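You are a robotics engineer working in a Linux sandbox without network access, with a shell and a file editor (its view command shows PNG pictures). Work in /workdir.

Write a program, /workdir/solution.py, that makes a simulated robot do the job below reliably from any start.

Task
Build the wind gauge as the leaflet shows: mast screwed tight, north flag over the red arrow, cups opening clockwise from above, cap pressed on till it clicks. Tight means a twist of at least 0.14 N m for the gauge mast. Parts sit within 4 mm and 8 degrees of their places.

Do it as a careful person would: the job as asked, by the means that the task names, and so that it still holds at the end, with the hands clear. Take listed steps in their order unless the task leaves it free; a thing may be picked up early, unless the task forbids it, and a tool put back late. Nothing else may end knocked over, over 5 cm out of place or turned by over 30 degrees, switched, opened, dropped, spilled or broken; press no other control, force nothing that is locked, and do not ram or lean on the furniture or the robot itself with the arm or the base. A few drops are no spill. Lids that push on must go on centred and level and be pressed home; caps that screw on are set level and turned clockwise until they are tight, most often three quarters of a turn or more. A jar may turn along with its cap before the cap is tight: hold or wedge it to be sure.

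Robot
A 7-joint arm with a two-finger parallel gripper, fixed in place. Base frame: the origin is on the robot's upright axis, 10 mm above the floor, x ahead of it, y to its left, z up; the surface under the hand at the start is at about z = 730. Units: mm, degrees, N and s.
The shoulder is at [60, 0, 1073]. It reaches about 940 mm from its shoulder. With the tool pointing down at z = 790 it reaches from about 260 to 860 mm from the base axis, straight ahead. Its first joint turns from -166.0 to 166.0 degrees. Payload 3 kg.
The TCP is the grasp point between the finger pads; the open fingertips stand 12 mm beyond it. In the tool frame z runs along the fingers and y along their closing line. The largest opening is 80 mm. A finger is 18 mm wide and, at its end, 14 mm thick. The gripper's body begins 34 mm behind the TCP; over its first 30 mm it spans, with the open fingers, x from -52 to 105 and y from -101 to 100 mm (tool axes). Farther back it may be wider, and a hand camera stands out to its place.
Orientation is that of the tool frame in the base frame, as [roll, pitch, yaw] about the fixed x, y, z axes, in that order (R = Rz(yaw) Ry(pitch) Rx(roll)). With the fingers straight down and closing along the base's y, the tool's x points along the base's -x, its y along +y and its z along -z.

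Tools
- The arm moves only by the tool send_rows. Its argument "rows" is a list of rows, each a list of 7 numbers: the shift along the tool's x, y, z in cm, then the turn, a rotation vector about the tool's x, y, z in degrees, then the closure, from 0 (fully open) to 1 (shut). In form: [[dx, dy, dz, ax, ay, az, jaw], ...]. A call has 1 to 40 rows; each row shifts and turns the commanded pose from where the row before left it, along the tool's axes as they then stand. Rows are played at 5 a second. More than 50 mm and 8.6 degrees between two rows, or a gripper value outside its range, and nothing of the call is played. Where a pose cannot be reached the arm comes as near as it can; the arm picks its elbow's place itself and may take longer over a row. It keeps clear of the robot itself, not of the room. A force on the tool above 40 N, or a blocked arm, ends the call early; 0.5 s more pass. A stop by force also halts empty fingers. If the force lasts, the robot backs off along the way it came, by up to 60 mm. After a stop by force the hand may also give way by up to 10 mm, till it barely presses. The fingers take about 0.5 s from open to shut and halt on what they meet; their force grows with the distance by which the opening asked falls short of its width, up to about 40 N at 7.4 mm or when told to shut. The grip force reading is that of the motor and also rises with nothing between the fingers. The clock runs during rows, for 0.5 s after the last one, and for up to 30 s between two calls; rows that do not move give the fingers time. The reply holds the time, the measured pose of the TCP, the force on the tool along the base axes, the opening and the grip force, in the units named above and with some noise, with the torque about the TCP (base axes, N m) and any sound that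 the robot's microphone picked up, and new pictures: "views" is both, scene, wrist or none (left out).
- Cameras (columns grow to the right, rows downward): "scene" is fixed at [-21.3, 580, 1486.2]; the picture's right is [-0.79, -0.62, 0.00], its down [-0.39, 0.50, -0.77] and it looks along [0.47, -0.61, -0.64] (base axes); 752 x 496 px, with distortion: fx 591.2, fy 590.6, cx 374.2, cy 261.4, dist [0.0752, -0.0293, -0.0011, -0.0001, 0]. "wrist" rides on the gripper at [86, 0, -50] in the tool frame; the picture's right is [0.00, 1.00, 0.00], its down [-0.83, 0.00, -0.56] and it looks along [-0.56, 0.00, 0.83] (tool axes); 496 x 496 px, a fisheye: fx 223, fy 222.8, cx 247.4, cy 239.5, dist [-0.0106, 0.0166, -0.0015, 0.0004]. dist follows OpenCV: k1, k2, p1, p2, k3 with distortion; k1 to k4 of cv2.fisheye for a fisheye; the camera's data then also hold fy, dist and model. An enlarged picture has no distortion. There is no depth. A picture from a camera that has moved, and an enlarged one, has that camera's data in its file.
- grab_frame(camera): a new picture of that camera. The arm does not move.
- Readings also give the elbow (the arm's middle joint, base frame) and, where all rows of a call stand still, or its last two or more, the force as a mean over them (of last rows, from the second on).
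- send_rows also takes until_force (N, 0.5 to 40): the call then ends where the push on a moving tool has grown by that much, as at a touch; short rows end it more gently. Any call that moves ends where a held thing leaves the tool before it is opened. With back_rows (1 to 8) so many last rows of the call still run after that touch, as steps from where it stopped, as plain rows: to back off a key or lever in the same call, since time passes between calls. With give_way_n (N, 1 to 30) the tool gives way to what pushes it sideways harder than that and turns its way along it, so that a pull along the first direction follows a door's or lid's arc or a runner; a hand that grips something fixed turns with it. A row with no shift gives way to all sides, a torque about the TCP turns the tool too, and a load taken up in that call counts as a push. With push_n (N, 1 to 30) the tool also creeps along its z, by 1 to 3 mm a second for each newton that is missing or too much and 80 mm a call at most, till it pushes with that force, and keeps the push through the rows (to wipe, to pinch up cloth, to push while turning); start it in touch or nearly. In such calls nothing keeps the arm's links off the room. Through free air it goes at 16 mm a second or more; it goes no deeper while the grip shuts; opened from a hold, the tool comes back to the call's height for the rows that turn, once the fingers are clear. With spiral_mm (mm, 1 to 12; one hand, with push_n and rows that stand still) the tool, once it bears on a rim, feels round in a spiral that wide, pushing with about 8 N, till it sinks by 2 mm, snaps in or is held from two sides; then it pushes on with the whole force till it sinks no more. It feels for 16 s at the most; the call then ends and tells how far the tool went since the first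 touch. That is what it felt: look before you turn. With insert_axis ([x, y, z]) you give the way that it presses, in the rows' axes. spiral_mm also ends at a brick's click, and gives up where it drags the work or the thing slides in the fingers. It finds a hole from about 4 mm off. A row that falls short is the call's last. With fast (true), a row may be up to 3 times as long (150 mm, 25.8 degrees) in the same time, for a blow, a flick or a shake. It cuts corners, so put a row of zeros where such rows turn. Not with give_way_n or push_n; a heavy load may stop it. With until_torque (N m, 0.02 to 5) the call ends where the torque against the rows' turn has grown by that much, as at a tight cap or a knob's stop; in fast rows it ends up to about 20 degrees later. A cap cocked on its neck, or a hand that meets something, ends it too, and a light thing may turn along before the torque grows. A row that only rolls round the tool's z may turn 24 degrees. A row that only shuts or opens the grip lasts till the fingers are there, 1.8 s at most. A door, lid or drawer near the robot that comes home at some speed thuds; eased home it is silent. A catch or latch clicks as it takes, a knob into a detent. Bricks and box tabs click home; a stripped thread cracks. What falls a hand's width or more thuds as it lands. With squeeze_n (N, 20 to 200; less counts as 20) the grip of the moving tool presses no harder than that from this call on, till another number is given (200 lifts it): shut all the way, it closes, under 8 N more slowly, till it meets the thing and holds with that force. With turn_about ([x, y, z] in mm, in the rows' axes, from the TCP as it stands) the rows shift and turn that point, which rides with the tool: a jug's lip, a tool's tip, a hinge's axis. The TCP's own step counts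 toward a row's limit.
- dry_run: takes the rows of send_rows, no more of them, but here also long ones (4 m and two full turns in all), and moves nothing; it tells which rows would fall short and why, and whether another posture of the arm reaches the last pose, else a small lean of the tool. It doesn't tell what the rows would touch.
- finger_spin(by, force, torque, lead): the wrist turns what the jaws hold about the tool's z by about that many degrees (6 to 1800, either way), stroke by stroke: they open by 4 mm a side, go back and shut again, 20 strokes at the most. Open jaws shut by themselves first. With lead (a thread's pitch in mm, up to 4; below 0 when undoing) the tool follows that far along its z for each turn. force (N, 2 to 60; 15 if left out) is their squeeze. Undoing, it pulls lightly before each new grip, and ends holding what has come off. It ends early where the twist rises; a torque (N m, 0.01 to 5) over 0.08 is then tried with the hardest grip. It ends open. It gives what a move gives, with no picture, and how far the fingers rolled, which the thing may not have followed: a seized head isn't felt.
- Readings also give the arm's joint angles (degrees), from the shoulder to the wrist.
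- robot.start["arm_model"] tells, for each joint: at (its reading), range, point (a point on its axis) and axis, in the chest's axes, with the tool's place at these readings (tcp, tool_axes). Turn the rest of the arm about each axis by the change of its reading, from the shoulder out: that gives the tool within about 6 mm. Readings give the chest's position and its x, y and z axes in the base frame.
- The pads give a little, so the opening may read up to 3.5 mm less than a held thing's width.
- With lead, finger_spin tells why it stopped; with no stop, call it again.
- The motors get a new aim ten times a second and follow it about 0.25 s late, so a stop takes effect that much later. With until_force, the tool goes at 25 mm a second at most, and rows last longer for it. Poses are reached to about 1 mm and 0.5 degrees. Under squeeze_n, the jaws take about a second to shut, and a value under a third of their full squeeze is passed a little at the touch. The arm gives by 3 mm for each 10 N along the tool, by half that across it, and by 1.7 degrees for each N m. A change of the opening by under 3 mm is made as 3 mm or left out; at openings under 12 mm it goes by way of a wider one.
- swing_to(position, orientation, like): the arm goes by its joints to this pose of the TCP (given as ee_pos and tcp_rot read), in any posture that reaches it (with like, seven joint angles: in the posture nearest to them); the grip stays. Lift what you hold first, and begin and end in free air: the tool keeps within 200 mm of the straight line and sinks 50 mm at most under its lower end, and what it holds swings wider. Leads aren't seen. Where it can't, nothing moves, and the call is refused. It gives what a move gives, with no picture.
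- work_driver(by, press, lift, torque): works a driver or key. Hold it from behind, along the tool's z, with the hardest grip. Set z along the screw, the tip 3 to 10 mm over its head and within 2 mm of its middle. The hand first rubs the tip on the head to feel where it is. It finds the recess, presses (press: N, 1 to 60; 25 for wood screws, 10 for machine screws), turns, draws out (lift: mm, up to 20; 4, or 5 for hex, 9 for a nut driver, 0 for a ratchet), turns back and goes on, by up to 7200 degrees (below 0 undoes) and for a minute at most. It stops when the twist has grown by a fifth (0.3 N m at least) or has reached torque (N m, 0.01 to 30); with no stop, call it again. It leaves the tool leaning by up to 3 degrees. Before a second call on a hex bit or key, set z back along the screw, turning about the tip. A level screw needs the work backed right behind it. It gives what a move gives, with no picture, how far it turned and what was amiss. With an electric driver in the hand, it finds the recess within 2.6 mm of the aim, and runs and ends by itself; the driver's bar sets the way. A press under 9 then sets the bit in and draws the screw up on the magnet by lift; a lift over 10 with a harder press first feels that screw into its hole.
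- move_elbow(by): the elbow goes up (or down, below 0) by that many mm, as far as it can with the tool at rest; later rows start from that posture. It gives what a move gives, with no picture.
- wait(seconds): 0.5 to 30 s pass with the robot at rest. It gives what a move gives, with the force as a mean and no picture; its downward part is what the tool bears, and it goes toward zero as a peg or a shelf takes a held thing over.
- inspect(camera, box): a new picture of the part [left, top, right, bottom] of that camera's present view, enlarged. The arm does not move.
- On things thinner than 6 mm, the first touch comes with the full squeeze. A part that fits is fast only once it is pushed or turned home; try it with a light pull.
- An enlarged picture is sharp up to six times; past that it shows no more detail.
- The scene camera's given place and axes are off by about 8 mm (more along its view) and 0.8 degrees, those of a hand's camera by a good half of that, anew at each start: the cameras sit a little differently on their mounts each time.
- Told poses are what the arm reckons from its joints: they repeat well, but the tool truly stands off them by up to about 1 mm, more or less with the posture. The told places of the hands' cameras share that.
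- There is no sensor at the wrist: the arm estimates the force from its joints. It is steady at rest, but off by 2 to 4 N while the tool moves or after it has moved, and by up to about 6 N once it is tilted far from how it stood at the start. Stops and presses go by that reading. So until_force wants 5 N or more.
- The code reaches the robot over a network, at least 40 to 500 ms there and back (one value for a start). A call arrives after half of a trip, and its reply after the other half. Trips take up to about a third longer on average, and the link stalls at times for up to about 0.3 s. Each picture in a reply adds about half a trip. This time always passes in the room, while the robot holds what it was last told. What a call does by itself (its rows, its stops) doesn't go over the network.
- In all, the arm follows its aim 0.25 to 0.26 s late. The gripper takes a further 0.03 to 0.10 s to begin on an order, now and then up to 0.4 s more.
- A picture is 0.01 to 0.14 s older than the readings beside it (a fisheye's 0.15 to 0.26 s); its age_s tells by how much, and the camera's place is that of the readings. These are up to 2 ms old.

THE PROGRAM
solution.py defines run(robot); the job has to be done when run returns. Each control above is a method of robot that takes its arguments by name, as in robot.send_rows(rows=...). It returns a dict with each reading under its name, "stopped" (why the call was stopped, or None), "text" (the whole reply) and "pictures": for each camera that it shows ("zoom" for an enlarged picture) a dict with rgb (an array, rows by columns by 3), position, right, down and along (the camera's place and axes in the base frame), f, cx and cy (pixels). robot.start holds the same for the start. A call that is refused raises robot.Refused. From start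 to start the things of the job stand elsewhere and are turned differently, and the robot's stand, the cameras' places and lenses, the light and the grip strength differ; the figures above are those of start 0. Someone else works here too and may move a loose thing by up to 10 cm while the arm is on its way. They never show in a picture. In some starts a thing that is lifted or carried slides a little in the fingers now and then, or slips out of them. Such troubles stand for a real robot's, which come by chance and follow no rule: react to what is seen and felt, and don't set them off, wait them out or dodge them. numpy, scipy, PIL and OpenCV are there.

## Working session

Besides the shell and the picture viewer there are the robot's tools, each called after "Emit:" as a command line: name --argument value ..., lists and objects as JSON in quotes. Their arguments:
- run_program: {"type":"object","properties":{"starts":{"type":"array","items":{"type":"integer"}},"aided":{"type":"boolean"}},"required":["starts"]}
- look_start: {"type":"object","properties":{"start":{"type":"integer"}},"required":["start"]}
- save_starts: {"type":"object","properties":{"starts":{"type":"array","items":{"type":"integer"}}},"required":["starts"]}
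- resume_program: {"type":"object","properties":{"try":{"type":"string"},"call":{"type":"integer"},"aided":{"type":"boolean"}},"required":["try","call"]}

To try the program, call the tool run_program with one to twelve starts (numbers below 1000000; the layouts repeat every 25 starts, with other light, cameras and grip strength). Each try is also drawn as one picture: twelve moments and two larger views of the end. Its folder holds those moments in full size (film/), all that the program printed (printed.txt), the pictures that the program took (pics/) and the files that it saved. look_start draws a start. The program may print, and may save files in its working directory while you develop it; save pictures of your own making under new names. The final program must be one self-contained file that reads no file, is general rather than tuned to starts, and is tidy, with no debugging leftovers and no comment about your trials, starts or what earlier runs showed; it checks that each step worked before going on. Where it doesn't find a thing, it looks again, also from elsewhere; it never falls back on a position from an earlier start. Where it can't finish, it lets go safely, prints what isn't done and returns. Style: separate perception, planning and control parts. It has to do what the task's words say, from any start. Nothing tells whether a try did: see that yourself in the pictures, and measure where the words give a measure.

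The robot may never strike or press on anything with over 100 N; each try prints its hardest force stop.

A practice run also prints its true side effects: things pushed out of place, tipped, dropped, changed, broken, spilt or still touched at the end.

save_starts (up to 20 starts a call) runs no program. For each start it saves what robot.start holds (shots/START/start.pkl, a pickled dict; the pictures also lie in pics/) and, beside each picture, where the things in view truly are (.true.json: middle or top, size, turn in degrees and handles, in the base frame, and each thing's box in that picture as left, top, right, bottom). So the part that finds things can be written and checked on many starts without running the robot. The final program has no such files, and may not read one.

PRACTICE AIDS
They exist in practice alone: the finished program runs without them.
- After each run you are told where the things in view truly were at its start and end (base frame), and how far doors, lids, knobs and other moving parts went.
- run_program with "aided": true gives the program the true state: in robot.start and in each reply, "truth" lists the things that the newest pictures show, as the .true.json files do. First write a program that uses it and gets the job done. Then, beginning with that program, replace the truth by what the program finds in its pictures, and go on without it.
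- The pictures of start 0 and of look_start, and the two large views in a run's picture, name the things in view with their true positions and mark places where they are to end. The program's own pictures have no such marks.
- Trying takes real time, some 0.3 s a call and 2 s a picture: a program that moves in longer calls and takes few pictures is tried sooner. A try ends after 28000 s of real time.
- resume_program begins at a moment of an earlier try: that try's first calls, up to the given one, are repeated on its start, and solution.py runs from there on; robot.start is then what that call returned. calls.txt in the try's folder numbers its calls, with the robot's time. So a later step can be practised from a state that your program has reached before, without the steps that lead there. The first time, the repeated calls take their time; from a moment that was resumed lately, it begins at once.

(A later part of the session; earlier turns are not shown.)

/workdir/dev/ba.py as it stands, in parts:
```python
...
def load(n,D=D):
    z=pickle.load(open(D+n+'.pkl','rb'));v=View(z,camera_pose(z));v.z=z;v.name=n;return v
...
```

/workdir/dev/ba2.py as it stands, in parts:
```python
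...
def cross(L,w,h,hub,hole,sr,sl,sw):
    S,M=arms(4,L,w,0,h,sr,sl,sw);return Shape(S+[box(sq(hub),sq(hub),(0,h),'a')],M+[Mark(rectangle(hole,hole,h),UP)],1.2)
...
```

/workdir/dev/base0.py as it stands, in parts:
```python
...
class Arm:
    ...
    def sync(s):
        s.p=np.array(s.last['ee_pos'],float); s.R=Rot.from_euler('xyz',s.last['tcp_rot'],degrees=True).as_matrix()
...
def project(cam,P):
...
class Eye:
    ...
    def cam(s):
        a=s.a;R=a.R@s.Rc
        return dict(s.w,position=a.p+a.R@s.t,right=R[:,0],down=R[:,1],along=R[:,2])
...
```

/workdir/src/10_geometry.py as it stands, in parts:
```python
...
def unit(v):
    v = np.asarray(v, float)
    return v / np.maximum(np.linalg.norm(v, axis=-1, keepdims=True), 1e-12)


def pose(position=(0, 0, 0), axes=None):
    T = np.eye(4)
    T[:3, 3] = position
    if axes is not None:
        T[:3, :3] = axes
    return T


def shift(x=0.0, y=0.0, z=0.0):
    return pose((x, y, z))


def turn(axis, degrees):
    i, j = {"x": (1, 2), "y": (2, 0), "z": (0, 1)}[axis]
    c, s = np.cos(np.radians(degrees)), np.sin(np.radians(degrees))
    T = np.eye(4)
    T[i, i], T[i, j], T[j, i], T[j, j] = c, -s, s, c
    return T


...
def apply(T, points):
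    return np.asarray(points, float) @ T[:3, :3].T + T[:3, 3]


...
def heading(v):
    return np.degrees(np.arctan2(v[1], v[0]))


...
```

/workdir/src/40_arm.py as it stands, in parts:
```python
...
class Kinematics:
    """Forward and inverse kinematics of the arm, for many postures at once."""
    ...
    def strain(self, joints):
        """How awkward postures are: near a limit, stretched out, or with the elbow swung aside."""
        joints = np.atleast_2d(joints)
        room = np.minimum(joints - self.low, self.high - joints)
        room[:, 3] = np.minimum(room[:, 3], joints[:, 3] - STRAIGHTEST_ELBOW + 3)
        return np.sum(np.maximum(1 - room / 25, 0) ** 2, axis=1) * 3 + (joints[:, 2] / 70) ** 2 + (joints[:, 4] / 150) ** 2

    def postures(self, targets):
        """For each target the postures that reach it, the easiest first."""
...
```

```bash
cd /workdir && cat dev/collect.py dev/base0.py dev/lay.py dev/build.sh dev/mont.py
```

```text
import pickle,time
exec(open('/workdir/dev/base0.py').read())
def run(robot):
    a=Arm(robot);e=Eye(a);K=Kinematics(robot.start);out={}
    m=[t for t in robot.start['truth'] if t['name']=='gauge mast'][0]
    B=shift(*m['centre'][:2],m['foot_top_z'][0])@turn('z',m['yaw'])@shift(-100,150)
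    out['B']=B;out['start']={k:v for k,v in robot.start.items() if k!='pictures'}
    def swing(T):
        q=K.postures([T])[0]
        if not len(q): print('no ik');return False
        try: a.last=robot.swing_to(position=list(T[:3,3]),orientation=list(Rot.from_matrix(T[:3,:3]).as_euler('xyz',degrees=True)),like=list(q[0]))
        except robot.Refused as ex: print(ex,q[0].round());return False
        a.last=robot.wait(seconds=.5);a.sync();return True
    def zoom(P,r,name,camera='wrist'):
        c=e.cam() if camera=='wrist' else e.sc
        d=unit(P-c['position']);u=unit(np.cross(d,c['down']));w=np.cross(d,u)
        px=project(c,[P+r*u,P-r*u,P+r*w,P-r*w]);W=496 if camera=='wrist' else 752
        b=np.clip(np.r_[px.min(0),px.max(0)],0,[W,496,W,496]).round().astype(int).tolist()
        z=robot.inspect(camera=camera,box=b)['pictures']['zoom'];z['box']=b;z['tool']=pose(a.p,a.R);out[name]=z
    def vp(P,h,pitch,d,lean=0,roll=0):
        R=turn('z',h)@turn('x',roll);sight=R[:3,:3]@[np.sin(np.radians(pitch)),0,-np.cos(np.radians(pitch))]
        R=(R@turn('y',180-lean))[:3,:3]
        return pose(P-d*sight-R@e.t,R)
    P=apply(B,[0,0,30]);h=heading(P-K.shoulder)
    for j,(dh,pt,d,lean,roll) in enumerate([(0,10,330,-20,0),(0,45,340,20,0),(80,28,280,0,0),(0,25,300,0,25),(0,25,300,0,-25),(-80,28,280,0,0)]):
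        if swing(vp(P,h+dh,pt,d,lean,roll)): zoom(P,90,'cal%d'%j)
    for j,(x,y) in enumerate([(-330,-110),(-110,-10),(110,-130),(300,-40)]):
        C=apply(B,[x,y,380])
        if swing(vp(C,m['yaw']+90,0,0,-10)):
            for i,wx in enumerate((-400,-200,0,200,390)):
                if i in (j,j+1):
                    for k,wy in enumerate((-130,70)): zoom(apply(B,[wx,wy,10]),115,'sur%d%d%d'%(j,i,k))
    for i,wx in enumerate((-300,0,300)): zoom(apply(B,[wx,-20,10]),220,'scene%d'%i,'scene')
    out['truth']=robot.grab_frame(camera='scene')['truth']+robot.grab_frame(camera='wrist')['truth']
    pickle.dump(out,open('data.pkl','wb'))
import numpy as np, cv2, pickle, time
from scipy.spatial.transform import Rotation as Rot

def down(yaw):
    """tool pointing down, its x axis along heading yaw"""
    c,s=np.cos(np.radians(yaw)),np.sin(np.radians(yaw))
    return np.array([[c,s,0],[s,-c,0],[0,0,-1.]])

class Arm:
    def __init__(s,robot):
        s.r=robot; s.last=robot.start; s.sync(); s.jaw=max(0,1-robot.start['opening']/80); s.n=0
    def sync(s):
        s.p=np.array(s.last['ee_pos'],float); s.R=Rot.from_euler('xyz',s.last['tcp_rot'],degrees=True).as_matrix()
    def rows(s,p,R,step=40,jaw=None):
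        p=np.array(p,float)
        rv=Rot.from_matrix(s.R.T@R).as_rotvec(degrees=True)
        n=int(max(1,np.ceil(np.linalg.norm(p-s.p)/step),np.ceil(np.linalg.norm(rv)/8)))
        rows=[];Rc=s.R.copy()
        for i in range(n):
            d=Rc.T@((p-s.p)/n)/10
            rows.append([*d,*(rv/n),s.jaw]); Rc=Rc@Rot.from_rotvec(rv/n,degrees=True).as_matrix()
        return [[float(x) for x in r] for r in rows]
    def move(s,p,R=None,step=40,**k):
        R=s.R if R is None else R
        rows=s.rows(p,R,step)
        for i in range(0,len(rows),40):
            s.last=s.r.send_rows(rows=rows[i:i+40],**k)
            if s.last['stopped']: break
        s.p=np.array(p,float);s.R=R
        if s.last['stopped']: s.sync()
        print('move',np.round(p,1),s.last['ee_pos'],s.last['tcp_rot'],s.last['force'],s.last['stopped'],s.last['joint angles'])
        return s.last
    def grip(s,w,**k):
        s.jaw=float(np.clip(1-w/80,0,1))
        s.last=s.r.send_rows(rows=[[0,0,0,0,0,0,s.jaw]],**k)
        print('grip',w,s.last['opening'],s.last['gripper_force'],s.last['force'])
        return s.last
    def save(s,name,rep):
        pickle.dump(rep,open(name+'.pkl','wb'))

def project(cam,P):
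    P=np.atleast_2d(P)-cam['position']
    x,y,z=P@cam['right'],P@cam['down'],P@cam['along']
    m=cam.get('model')
    if m=='fisheye':
        r=np.hypot(x,y);th=np.arctan2(r,z);k=cam['dist']
        d=th*(1+k[0]*th**2+k[1]*th**4+k[2]*th**6+k[3]*th**8)/np.maximum(r,1e-9)
        a,b=x*d,y*d
    else:
        a,b=x/z,y/z
        if m=='radial':
            k=cam['dist'];r2=a*a+b*b;g=1+k[0]*r2+k[1]*r2**2+k[4]*r2**3
            a,b=a*g+2*k[2]*a*b+k[3]*(r2+2*a*a),b*g+k[2]*(r2+2*b*b)+2*k[3]*a*b
    return np.c_[a*cam['f']+cam['cx'],b*cam.get('fy',cam['f'])+cam['cy']]

class Eye:
    def __init__(s,a):
        s.a=a;st=a.r.start
        if 'wrist' not in st.get('pictures',{}): 
            w=a.r.grab_frame(camera='wrist')['pictures']['wrist']
        else: w=st['pictures']['wrist']
        s.w={k:v for k,v in w.items() if k!='rgb'}
        s.t=a.R.T@(w['position']-a.p); s.Rc=a.R.T@np.c_[w['right'],w['down'],w['along']]
        s.sc=st['pictures']['scene'] if 'scene' in st.get('pictures',{}) else a.r.grab_frame(camera='scene')['pictures']['scene']
    def cam(s):
        a=s.a;R=a.R@s.Rc
        return dict(s.w,position=a.p+a.R@s.t,right=R[:,0],down=R[:,1],along=R[:,2])
    def zoom(s,P,rad,name,camera='wrist'):
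        c=s.cam() if camera=='wrist' else s.sc
        u=project(c,P)[0];h=rad/np.linalg.norm(P-c['position'])*c['f']
        W=496 if camera=='wrist' else 752
        b=[int(max(0,u[0]-h*W/496)),int(max(0,u[1]-h)),int(min(W,u[0]+h*W/496)),int(min(496,u[1]+h))]
        try: r=s.a.r.inspect(camera=camera,box=b)
        except s.a.r.Refused as e: print('refused',e); return
        z=r['pictures']['zoom']; z['box']=b; z['tcp']=s.a.last['ee_pos']; z['rot']=s.a.last['tcp_rot']; z['truth']=r.get('truth')
        s.a.save(name,z); cv2.imwrite(name+'.png',z['rgb'][...,::-1]); return z
    def aim(s,P,head,pitch,dist):
        """camera looks at P along heading head, pitch degrees from straight down"""
        R=Rot.from_euler('z',head,degrees=True).as_matrix()@Rot.from_euler('y',-(pitch-25),degrees=True).as_matrix()@down(180)
        d=Rot.from_euler('z',head,degrees=True).apply([np.sin(np.radians(pitch)),0,-np.cos(np.radians(pitch))])
        return np.array(P)-d*dist-R@s.t,R
import json,pickle,sys
sys.path.insert(0,'/workdir/dev')
from base0 import *
def things(s):
    seen={}
    for c in ['scene','wrist']:
        for t in json.load(open(f'/workdir/shots/{s}/pics/000_{c}.true.json'))['things']:
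            seen[(t['name'],tuple(t['centre']))]=t
    return [seen[k] for k in sorted(seen)]
if __name__=='__main__':
    ims=[];pts=[]
    for s in range(25):
        T=things(s);m=[t for t in T if t['name']=='gauge mast'][0]
        o=np.array([*m['centre'][:2],m['foot_top_z'][0]]);R=Rot.from_euler('z',m['yaw'],degrees=True).as_matrix()
        odd=[]
        for t in T:
            q=R.T@(t['centre']-o);r=np.hypot(t['centre'][0]-60,t['centre'][1]);pts.append((t['name'],q))
            norm={'flag':(100,5.5),'cup':(90,11)}.get(t['name'].split()[-1])
            if (norm and (t['tilt']!=norm[0] or abs(q[2]-norm[1])>1.5)) or (not norm and (t['tilt']>4 or abs(t['foot_top_z'][0]-o[2])>2)) or r>790:
                odd.append('%s(%d,%d,%d t%d r%d)'%(t['name'][:6],*q,t['tilt'],r))
        d=pickle.load(open(f'/workdir/shots/{s}/start.pkl','rb'));c=d['pictures']['scene']
        print(s,len(T),'yaw',m['yaw'],'sh',np.round(R.T@([60,0,1073]-o)),'ee',np.round(R.T@(d['ee_pos']-o)),' '.join(odd))
        U,V=np.meshgrid(np.arange(-800,700),np.arange(700,-200,-1))
        uv=project(c,o+np.c_[U.ravel(),V.ravel(),0*U.ravel()]@R.T).reshape(*U.shape,2).astype('f4')
        ims.append(cv2.remap(c['rgb'],uv[...,0],uv[...,1],cv2.INTER_LINEAR))
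    im=np.median(ims,0).astype('u1').copy()
    for n,q in pts: cv2.circle(im,(int(q[0]+800),int(700-q[1])),2,(255,0,0) if 'cup' in n else (0,255,0) if 'flag' in n else (0,255,255),-1)
    cv2.imwrite('/workdir/pics/a.png',im[...,::-1])
#!/bin/bash
# build.sh [extra dev file]
cd /workdir; cat src/*.py $1 > solution.py; python3 -m py_compile solution.py
import sys
from PIL import Image, ImageDraw
out,cols,size=sys.argv[1],int(sys.argv[2]),int(sys.argv[3]); fs=sys.argv[4:]
ims=[Image.open(f).convert('RGB') for f in fs]
ims=[i.resize((size,int(size*i.height/i.width)),Image.LANCZOS) for i in ims]
h=max(i.height for i in ims)
W=Image.new('RGB',(cols*size,h*((len(ims)+cols-1)//cols)))
for k,i in enumerate(ims):
    ImageDraw.Draw(i).text((3,3),fs[k].split('/')[-1][:-4],fill=(255,255,0))
    W.paste(i,((k%cols)*size,(k//cols)*h))
W.save(out)
```

View /workdir/start0/pics/000_scene.png

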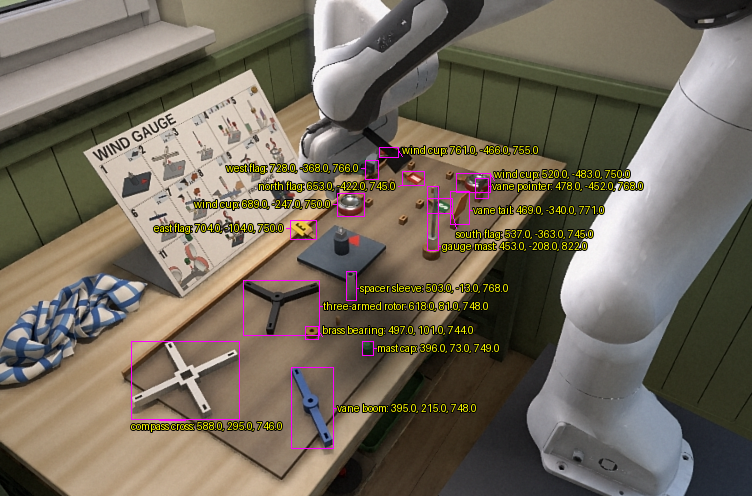

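```bash
cd /workdir && cat > dev/pk.py <<'EOF'
import sys,pickle,cv2,numpy as np
# pk.py file prefix cols size
d=pickle.load(open(sys.argv[1],'rb'));cols=int(sys.argv[3]);S=int(sys.argv[4])
ks=[k for k in d if k.startswith(sys.argv[2]) and isinstance(d[k],dict) and 'rgb' in d[k]]
W=np.zeros((S*((len(ks)+cols-1)//cols),S*cols,3),'u1')
for i,k in enumerate(ks):
    im=d[k]['rgb'];f=S/max(im.shape[:2]);im=cv2.resize(im,None,fx=f,fy=f,interpolation=cv2.INTER_AREA)[:S,:S].copy()
    cv2.putText(im,k,(3,14),0,.5,(255,255,0));W[i//cols*S:i//cols*S+im.shape[0],i%cols*S:i%cols*S+im.shape[1]]=im
cv2.imwrite('/workdir/pics/a.png',W[...,::-1]);print(ks)
EOF
python3 dev/pk.py runs/008_start14/data.pkl sur 4 400
```

```text
['sur000', 'sur001', 'sur010', 'sur011', 'sur110', 'sur111', 'sur120', 'sur121', 'sur220', 'sur221', 'sur230', 'sur231']
```

View /workdir/pics/a.png

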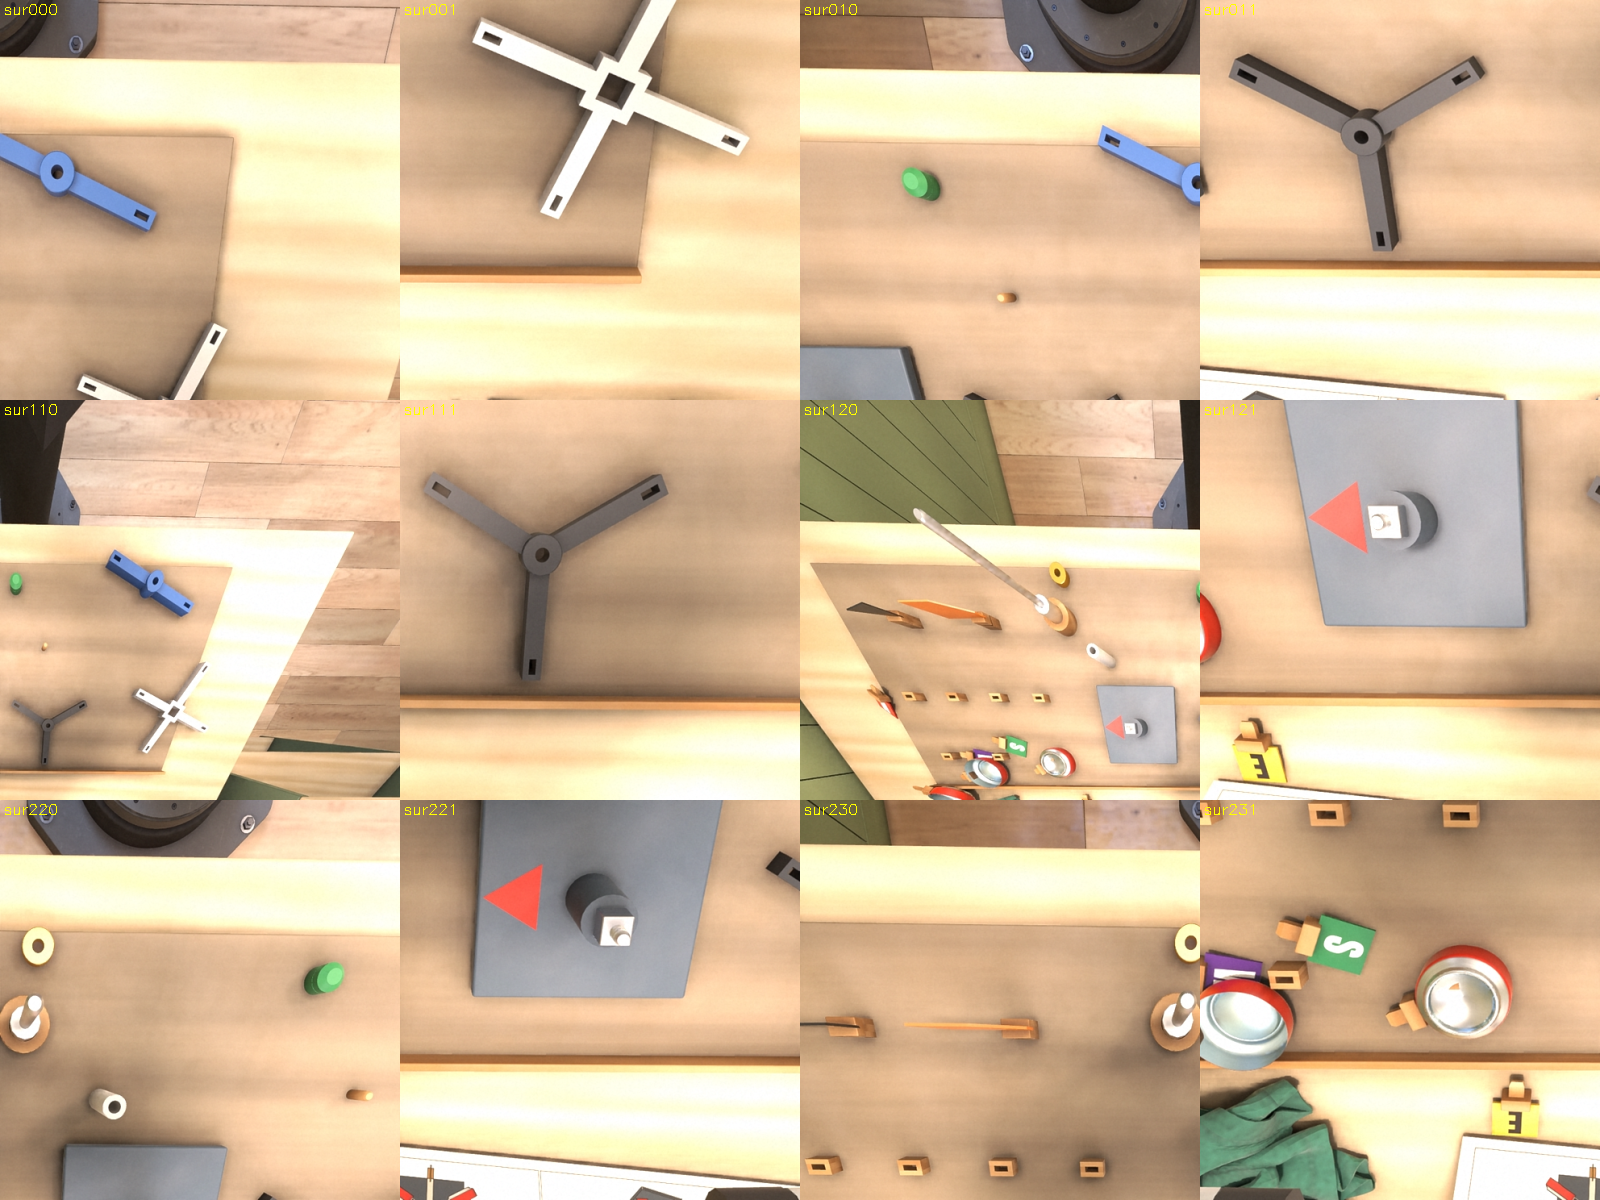

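```bash
cd /workdir && cat > dev/collect.py <<'EOF'

import pickle,time,os,json
exec(open('/workdir/dev/base0.py').read())
def run(robot):
    t0=time.time()
    a=Arm(robot);e=Eye(a);K=Kinematics(robot.start);out={}
    truth={(t['name'],tuple(t['centre'])):t for t in robot.start['truth']}.values()
    m=[t for t in truth if t['name']=='gauge mast'][0]
    B=shift(*m['centre'][:2],m['foot_top_z'][0])@turn('z',m['yaw'])@shift(-100,150)
    out['B']=B;out['start']=dict(robot.start)
    def swing(T,limit=9):
        q=K.postures([T])[0]
        if not len(q) or K.strain(q[0])[0]>limit or T[2,3]-B[2,3]<215: return False
        try: a.last=robot.swing_to(position=list(T[:3,3]),orientation=list(Rot.from_matrix(T[:3,:3]).as_euler('xyz',degrees=True)),like=list(q[0]))
        except robot.Refused as ex: print(ex,q[0].round());return False
        a.last=robot.wait(seconds=.5);a.sync();return True
    def zoom(P,r,name,camera='wrist'):
        c=e.cam() if camera=='wrist' else e.sc
        d=unit(P-c['position']);u=unit(np.cross(d,c['down']));w=np.cross(d,u)
        px=project(c,[P+r*u,P-r*u,P+r*w,P-r*w]);W=496 if camera=='wrist' else 752
        b=np.clip(np.r_[px.min(0),px.max(0)],0,[W,496,W,496]).round().astype(int).tolist()
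        rep=robot.inspect(camera=camera,box=b)
        z=rep['pictures']['zoom'];z['box']=b;z['tool']=pose(a.p,a.R);z['truth']=rep.get('truth');z['P']=P;out[name]=z
    def vp(P,h,pitch,d,lean=0,roll=0):
        R=turn('z',h)@turn('x',roll);sight=R[:3,:3]@[np.sin(np.radians(pitch)),0,-np.cos(np.radians(pitch))]
        R=(R@turn('y',180-lean))[:3,:3]
        return pose(P-d*sight-R@e.t,R)
    P=apply(B,[0,0,30]);h=heading(P-K.shoulder)
    for j,(dh,pt,d,lean,roll) in enumerate([(0,10,330,-20,0),(0,45,340,20,0),(80,28,280,0,0),(0,25,300,0,25),(0,25,300,0,-25),(-80,28,280,0,0)]):
        if swing(vp(P,h+dh,pt,d,lean,roll)): zoom(P,90,'cal%d'%j)
    for j,x in enumerate((-380,-190,0,190,380)):
        P=apply(B,[x,-25,10]);h=heading(P-K.shoulder)
        if any(swing(vp(P,m['yaw']+90,pt,420,pt-22,r),3) for pt in (5,15,25,35) for r in (0,15,-15,25,-25)): zoom(P,205,'sur%d'%j)
    k=0
    for t in sorted(truth,key=lambda t:t['centre'][1]):
        if t['name'].split()[-1] in ('flag','cup'):
            P=np.array(t['centre'],float);h=heading(P-K.shoulder)
            for j,r in enumerate((-16,16) if k%2 else (16,-16)):
                if any(swing(vp(P,h,pt,350+pt,pt-25,r),3) for pt in (10,20,30,40)): zoom(P,75,'near%d%d'%(k,j))
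            k+=1
    pickle.dump(out,open('data.pkl','wb'));print(time.ctime(t0),time.time()-t0,len(out))
EOF
dev/build.sh dev/collect.py; python3 - <<'EOF'
import pickle,numpy as np
d=pickle.load(open('/workdir/runs/008_start14/data.pkl','rb'))
print(d['sur000']['tool'].round(2),d['sur000']['position'],d['B'].round(2))
EOF
```

```text
[[-6.100e-01 -7.900e-01 -1.100e-01  2.273e+02]
 [-7.800e-01  6.200e-01 -1.400e-01  5.888e+02]
 [ 1.800e-01  0.000e+00 -9.800e-01  1.067e+03]
 [ 0.000e+00  0.000e+00  0.000e+00  1.000e+00]] [ 180.6  528.4 1131.7] [[ 7.9000e-01  6.2000e-01  0.0000e+00  5.0855e+02]
 [-6.2000e-01  7.9000e-01  0.0000e+00  4.1177e+02]
 [ 0.0000e+00  0.0000e+00  1.0000e+00  7.5200e+02]
 [ 0.0000e+00  0.0000e+00  0.0000e+00  1.0000e+00]]
```

Emit:
run_program --starts '[0,14]' --aided true

```text
start 0: the program ran to its end; ended at 91 s after 75 calls; force stops 0; side effects: none; picture: runs/009_start0/film.png
truly, at the start (base frame, mm): compass cross middle [588.0, 295.0, 746.0], turned -108.0 degrees; north flag middle [653.0, -422.0, 745.0], turned -90.0 degrees; east flag middle [704.0, -104.0, 750.0], turned -85.0 degrees; south flag middle [537.0, -363.0, 745.0], turned -87.0 degrees; west flag middle [728.0, -368.0, 766.0], turned -110.0 degrees; brass bearing middle [497.0, 101.0, 744.0], turned -166.0 degrees; vane boom middle [395.0, 215.0, 748.0], turned -27.0 degrees; spacer sleeve middle [503.0, -13.0, 768.0], turned -120.0 degrees; three-armed rotor middle [618.0, 81.0, 748.0], turned -85.0 degrees; vane tail middle [469.0, -340.0, 771.0], turned -85.0 degrees; vane pointer middle [478.0, -452.0, 768.0], turned -85.0 degrees; wind cup middle [689.0, -247.0, 750.0], turned -176.0 degrees; wind cup middle [520.0, -483.0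, 750.0], turned -73.0 degrees; wind cup middle [761.0, -466.0, 755.0], turned -81.0 degrees; gauge mast middle [453.0, -208.0, 822.0], turned -85.0 degrees; mast cap middle [396.0, 73.0, 749.0], turned -127.0 degrees
truly, at the end (base frame, mm): compass cross middle [588.0, 295.0, 746.0], turned -108.0 degrees; north flag middle [653.0, -422.0, 745.0], turned -90.0 degrees; east flag middle [704.0, -104.0, 750.0], turned -85.0 degrees; south flag middle [537.0, -363.0, 745.0], turned -87.0 degrees; west flag middle [728.0, -368.0, 766.0], turned -110.0 degrees; brass bearing middle [497.0, 101.0, 744.0], turned -166.0 degrees; vane boom middle [395.0, 215.0, 748.0], turned -27.0 degrees; spacer sleeve middle [503.0, -13.0, 768.0], turned -120.0 degrees; three-armed rotor middle [618.0, 81.0, 748.0], turned -85.0 degrees; vane tail middle [469.0, -340.0, 771.0], turned -85.0 degrees; vane pointer middle [478.0, -452.0, 768.0], turned -85.0 degrees; wind cup middle [689.0, -247.0, 750.0], turned -176.0 degrees; wind cup middle [520.0, -483.0, 750.0], turned -73.0 degrees; wind cup middle [761.0, -466.0, 755.0], turned -81.0 degrees; gauge mast middle [453.0, -208.0, 822.0], turned -85.0 degrees; mast cap middle [396.0, 73.0, 749.0], turned -127.0 degrees
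Sun Jan  3 22:05:44 2027 73.7678599357605 27

start 14: the program ran to its end; ended at 91 s after 75 calls; force stops 0; side effects: none; picture: runs/009_start14/film.png
truly, at the start (base frame, mm): compass cross middle [184.0, 661.0, 759.0], turned 29.0 degrees; north flag middle [834.0, 104.0, 756.0], turned 101.0 degrees; east flag middle [721.0, 451.0, 749.0], turned -42.0 degrees; south flag middle [728.0, 281.0, 758.0], turned -152.0 degrees; west flag middle [799.0, 256.0, 758.0], turned 35.0 degrees; brass bearing middle [458.0, 199.0, 757.0], turned -87.0 degrees; vane boom middle [148.0, 463.0, 761.0], turned -61.0 degrees; spacer sleeve middle [479.0, 309.0, 781.0], turned 129.0 degrees; three-armed rotor middle [396.0, 549.0, 761.0], turned -38.0 degrees; vane tail middle [603.0, 153.0, 784.0], turned -38.0 degrees; vane pointer middle [690.0, 83.0, 781.0], turned -38.0 degrees; wind cup middle [694.0, 355.0, 763.0], turned -108.0 degrees; wind cup middle [811.0, 283.0, 767.0], turned 62.0 degrees; wind cup middle [911.0, 261.0, 770.0], turned 1.0 degrees; gauge mast middle [495.0, 232.0, 834.0], turned -38.0 degrees; mast cap middle [310.0, 338.0, 762.0], turned -86.0 degrees
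truly, at the end (base frame, mm): compass cross middle [184.0, 661.0, 759.0], turned 29.0 degrees; north flag middle [834.0, 104.0, 756.0], turned 101.0 degrees; east flag middle [721.0, 451.0, 749.0], turned -42.0 degrees; south flag middle [728.0, 281.0, 758.0], turned -152.0 degrees; west flag middle [799.0, 256.0, 758.0], turned 35.0 degrees; brass bearing middle [458.0, 199.0, 757.0], turned -87.0 degrees; vane boom middle [148.0, 463.0, 761.0], turned -61.0 degrees; spacer sleeve middle [479.0, 309.0, 781.0], turned 129.0 degrees; three-armed rotor middle [396.0, 549.0, 761.0], turned -38.0 degrees; vane tail middle [603.0, 153.0, 784.0], turned -38.0 degrees; vane pointer middle [690.0, 83.0, 781.0], turned -38.0 degrees; wind cup middle [694.0, 355.0, 763.0], turned -108.0 degrees; wind cup middle [811.0, 283.0, 767.0], turned 62.0 degrees; wind cup middle [911.0, 261.0, 770.0], turned 1.0 degrees; gauge mast middle [495.0, 232.0, 834.0], turned -38.0 degrees; mast cap middle [310.0, 338.0, 762.0], turned -86.0 degrees
Sun Jan  3 22:05:39 2027 75.15185308456421 27
```

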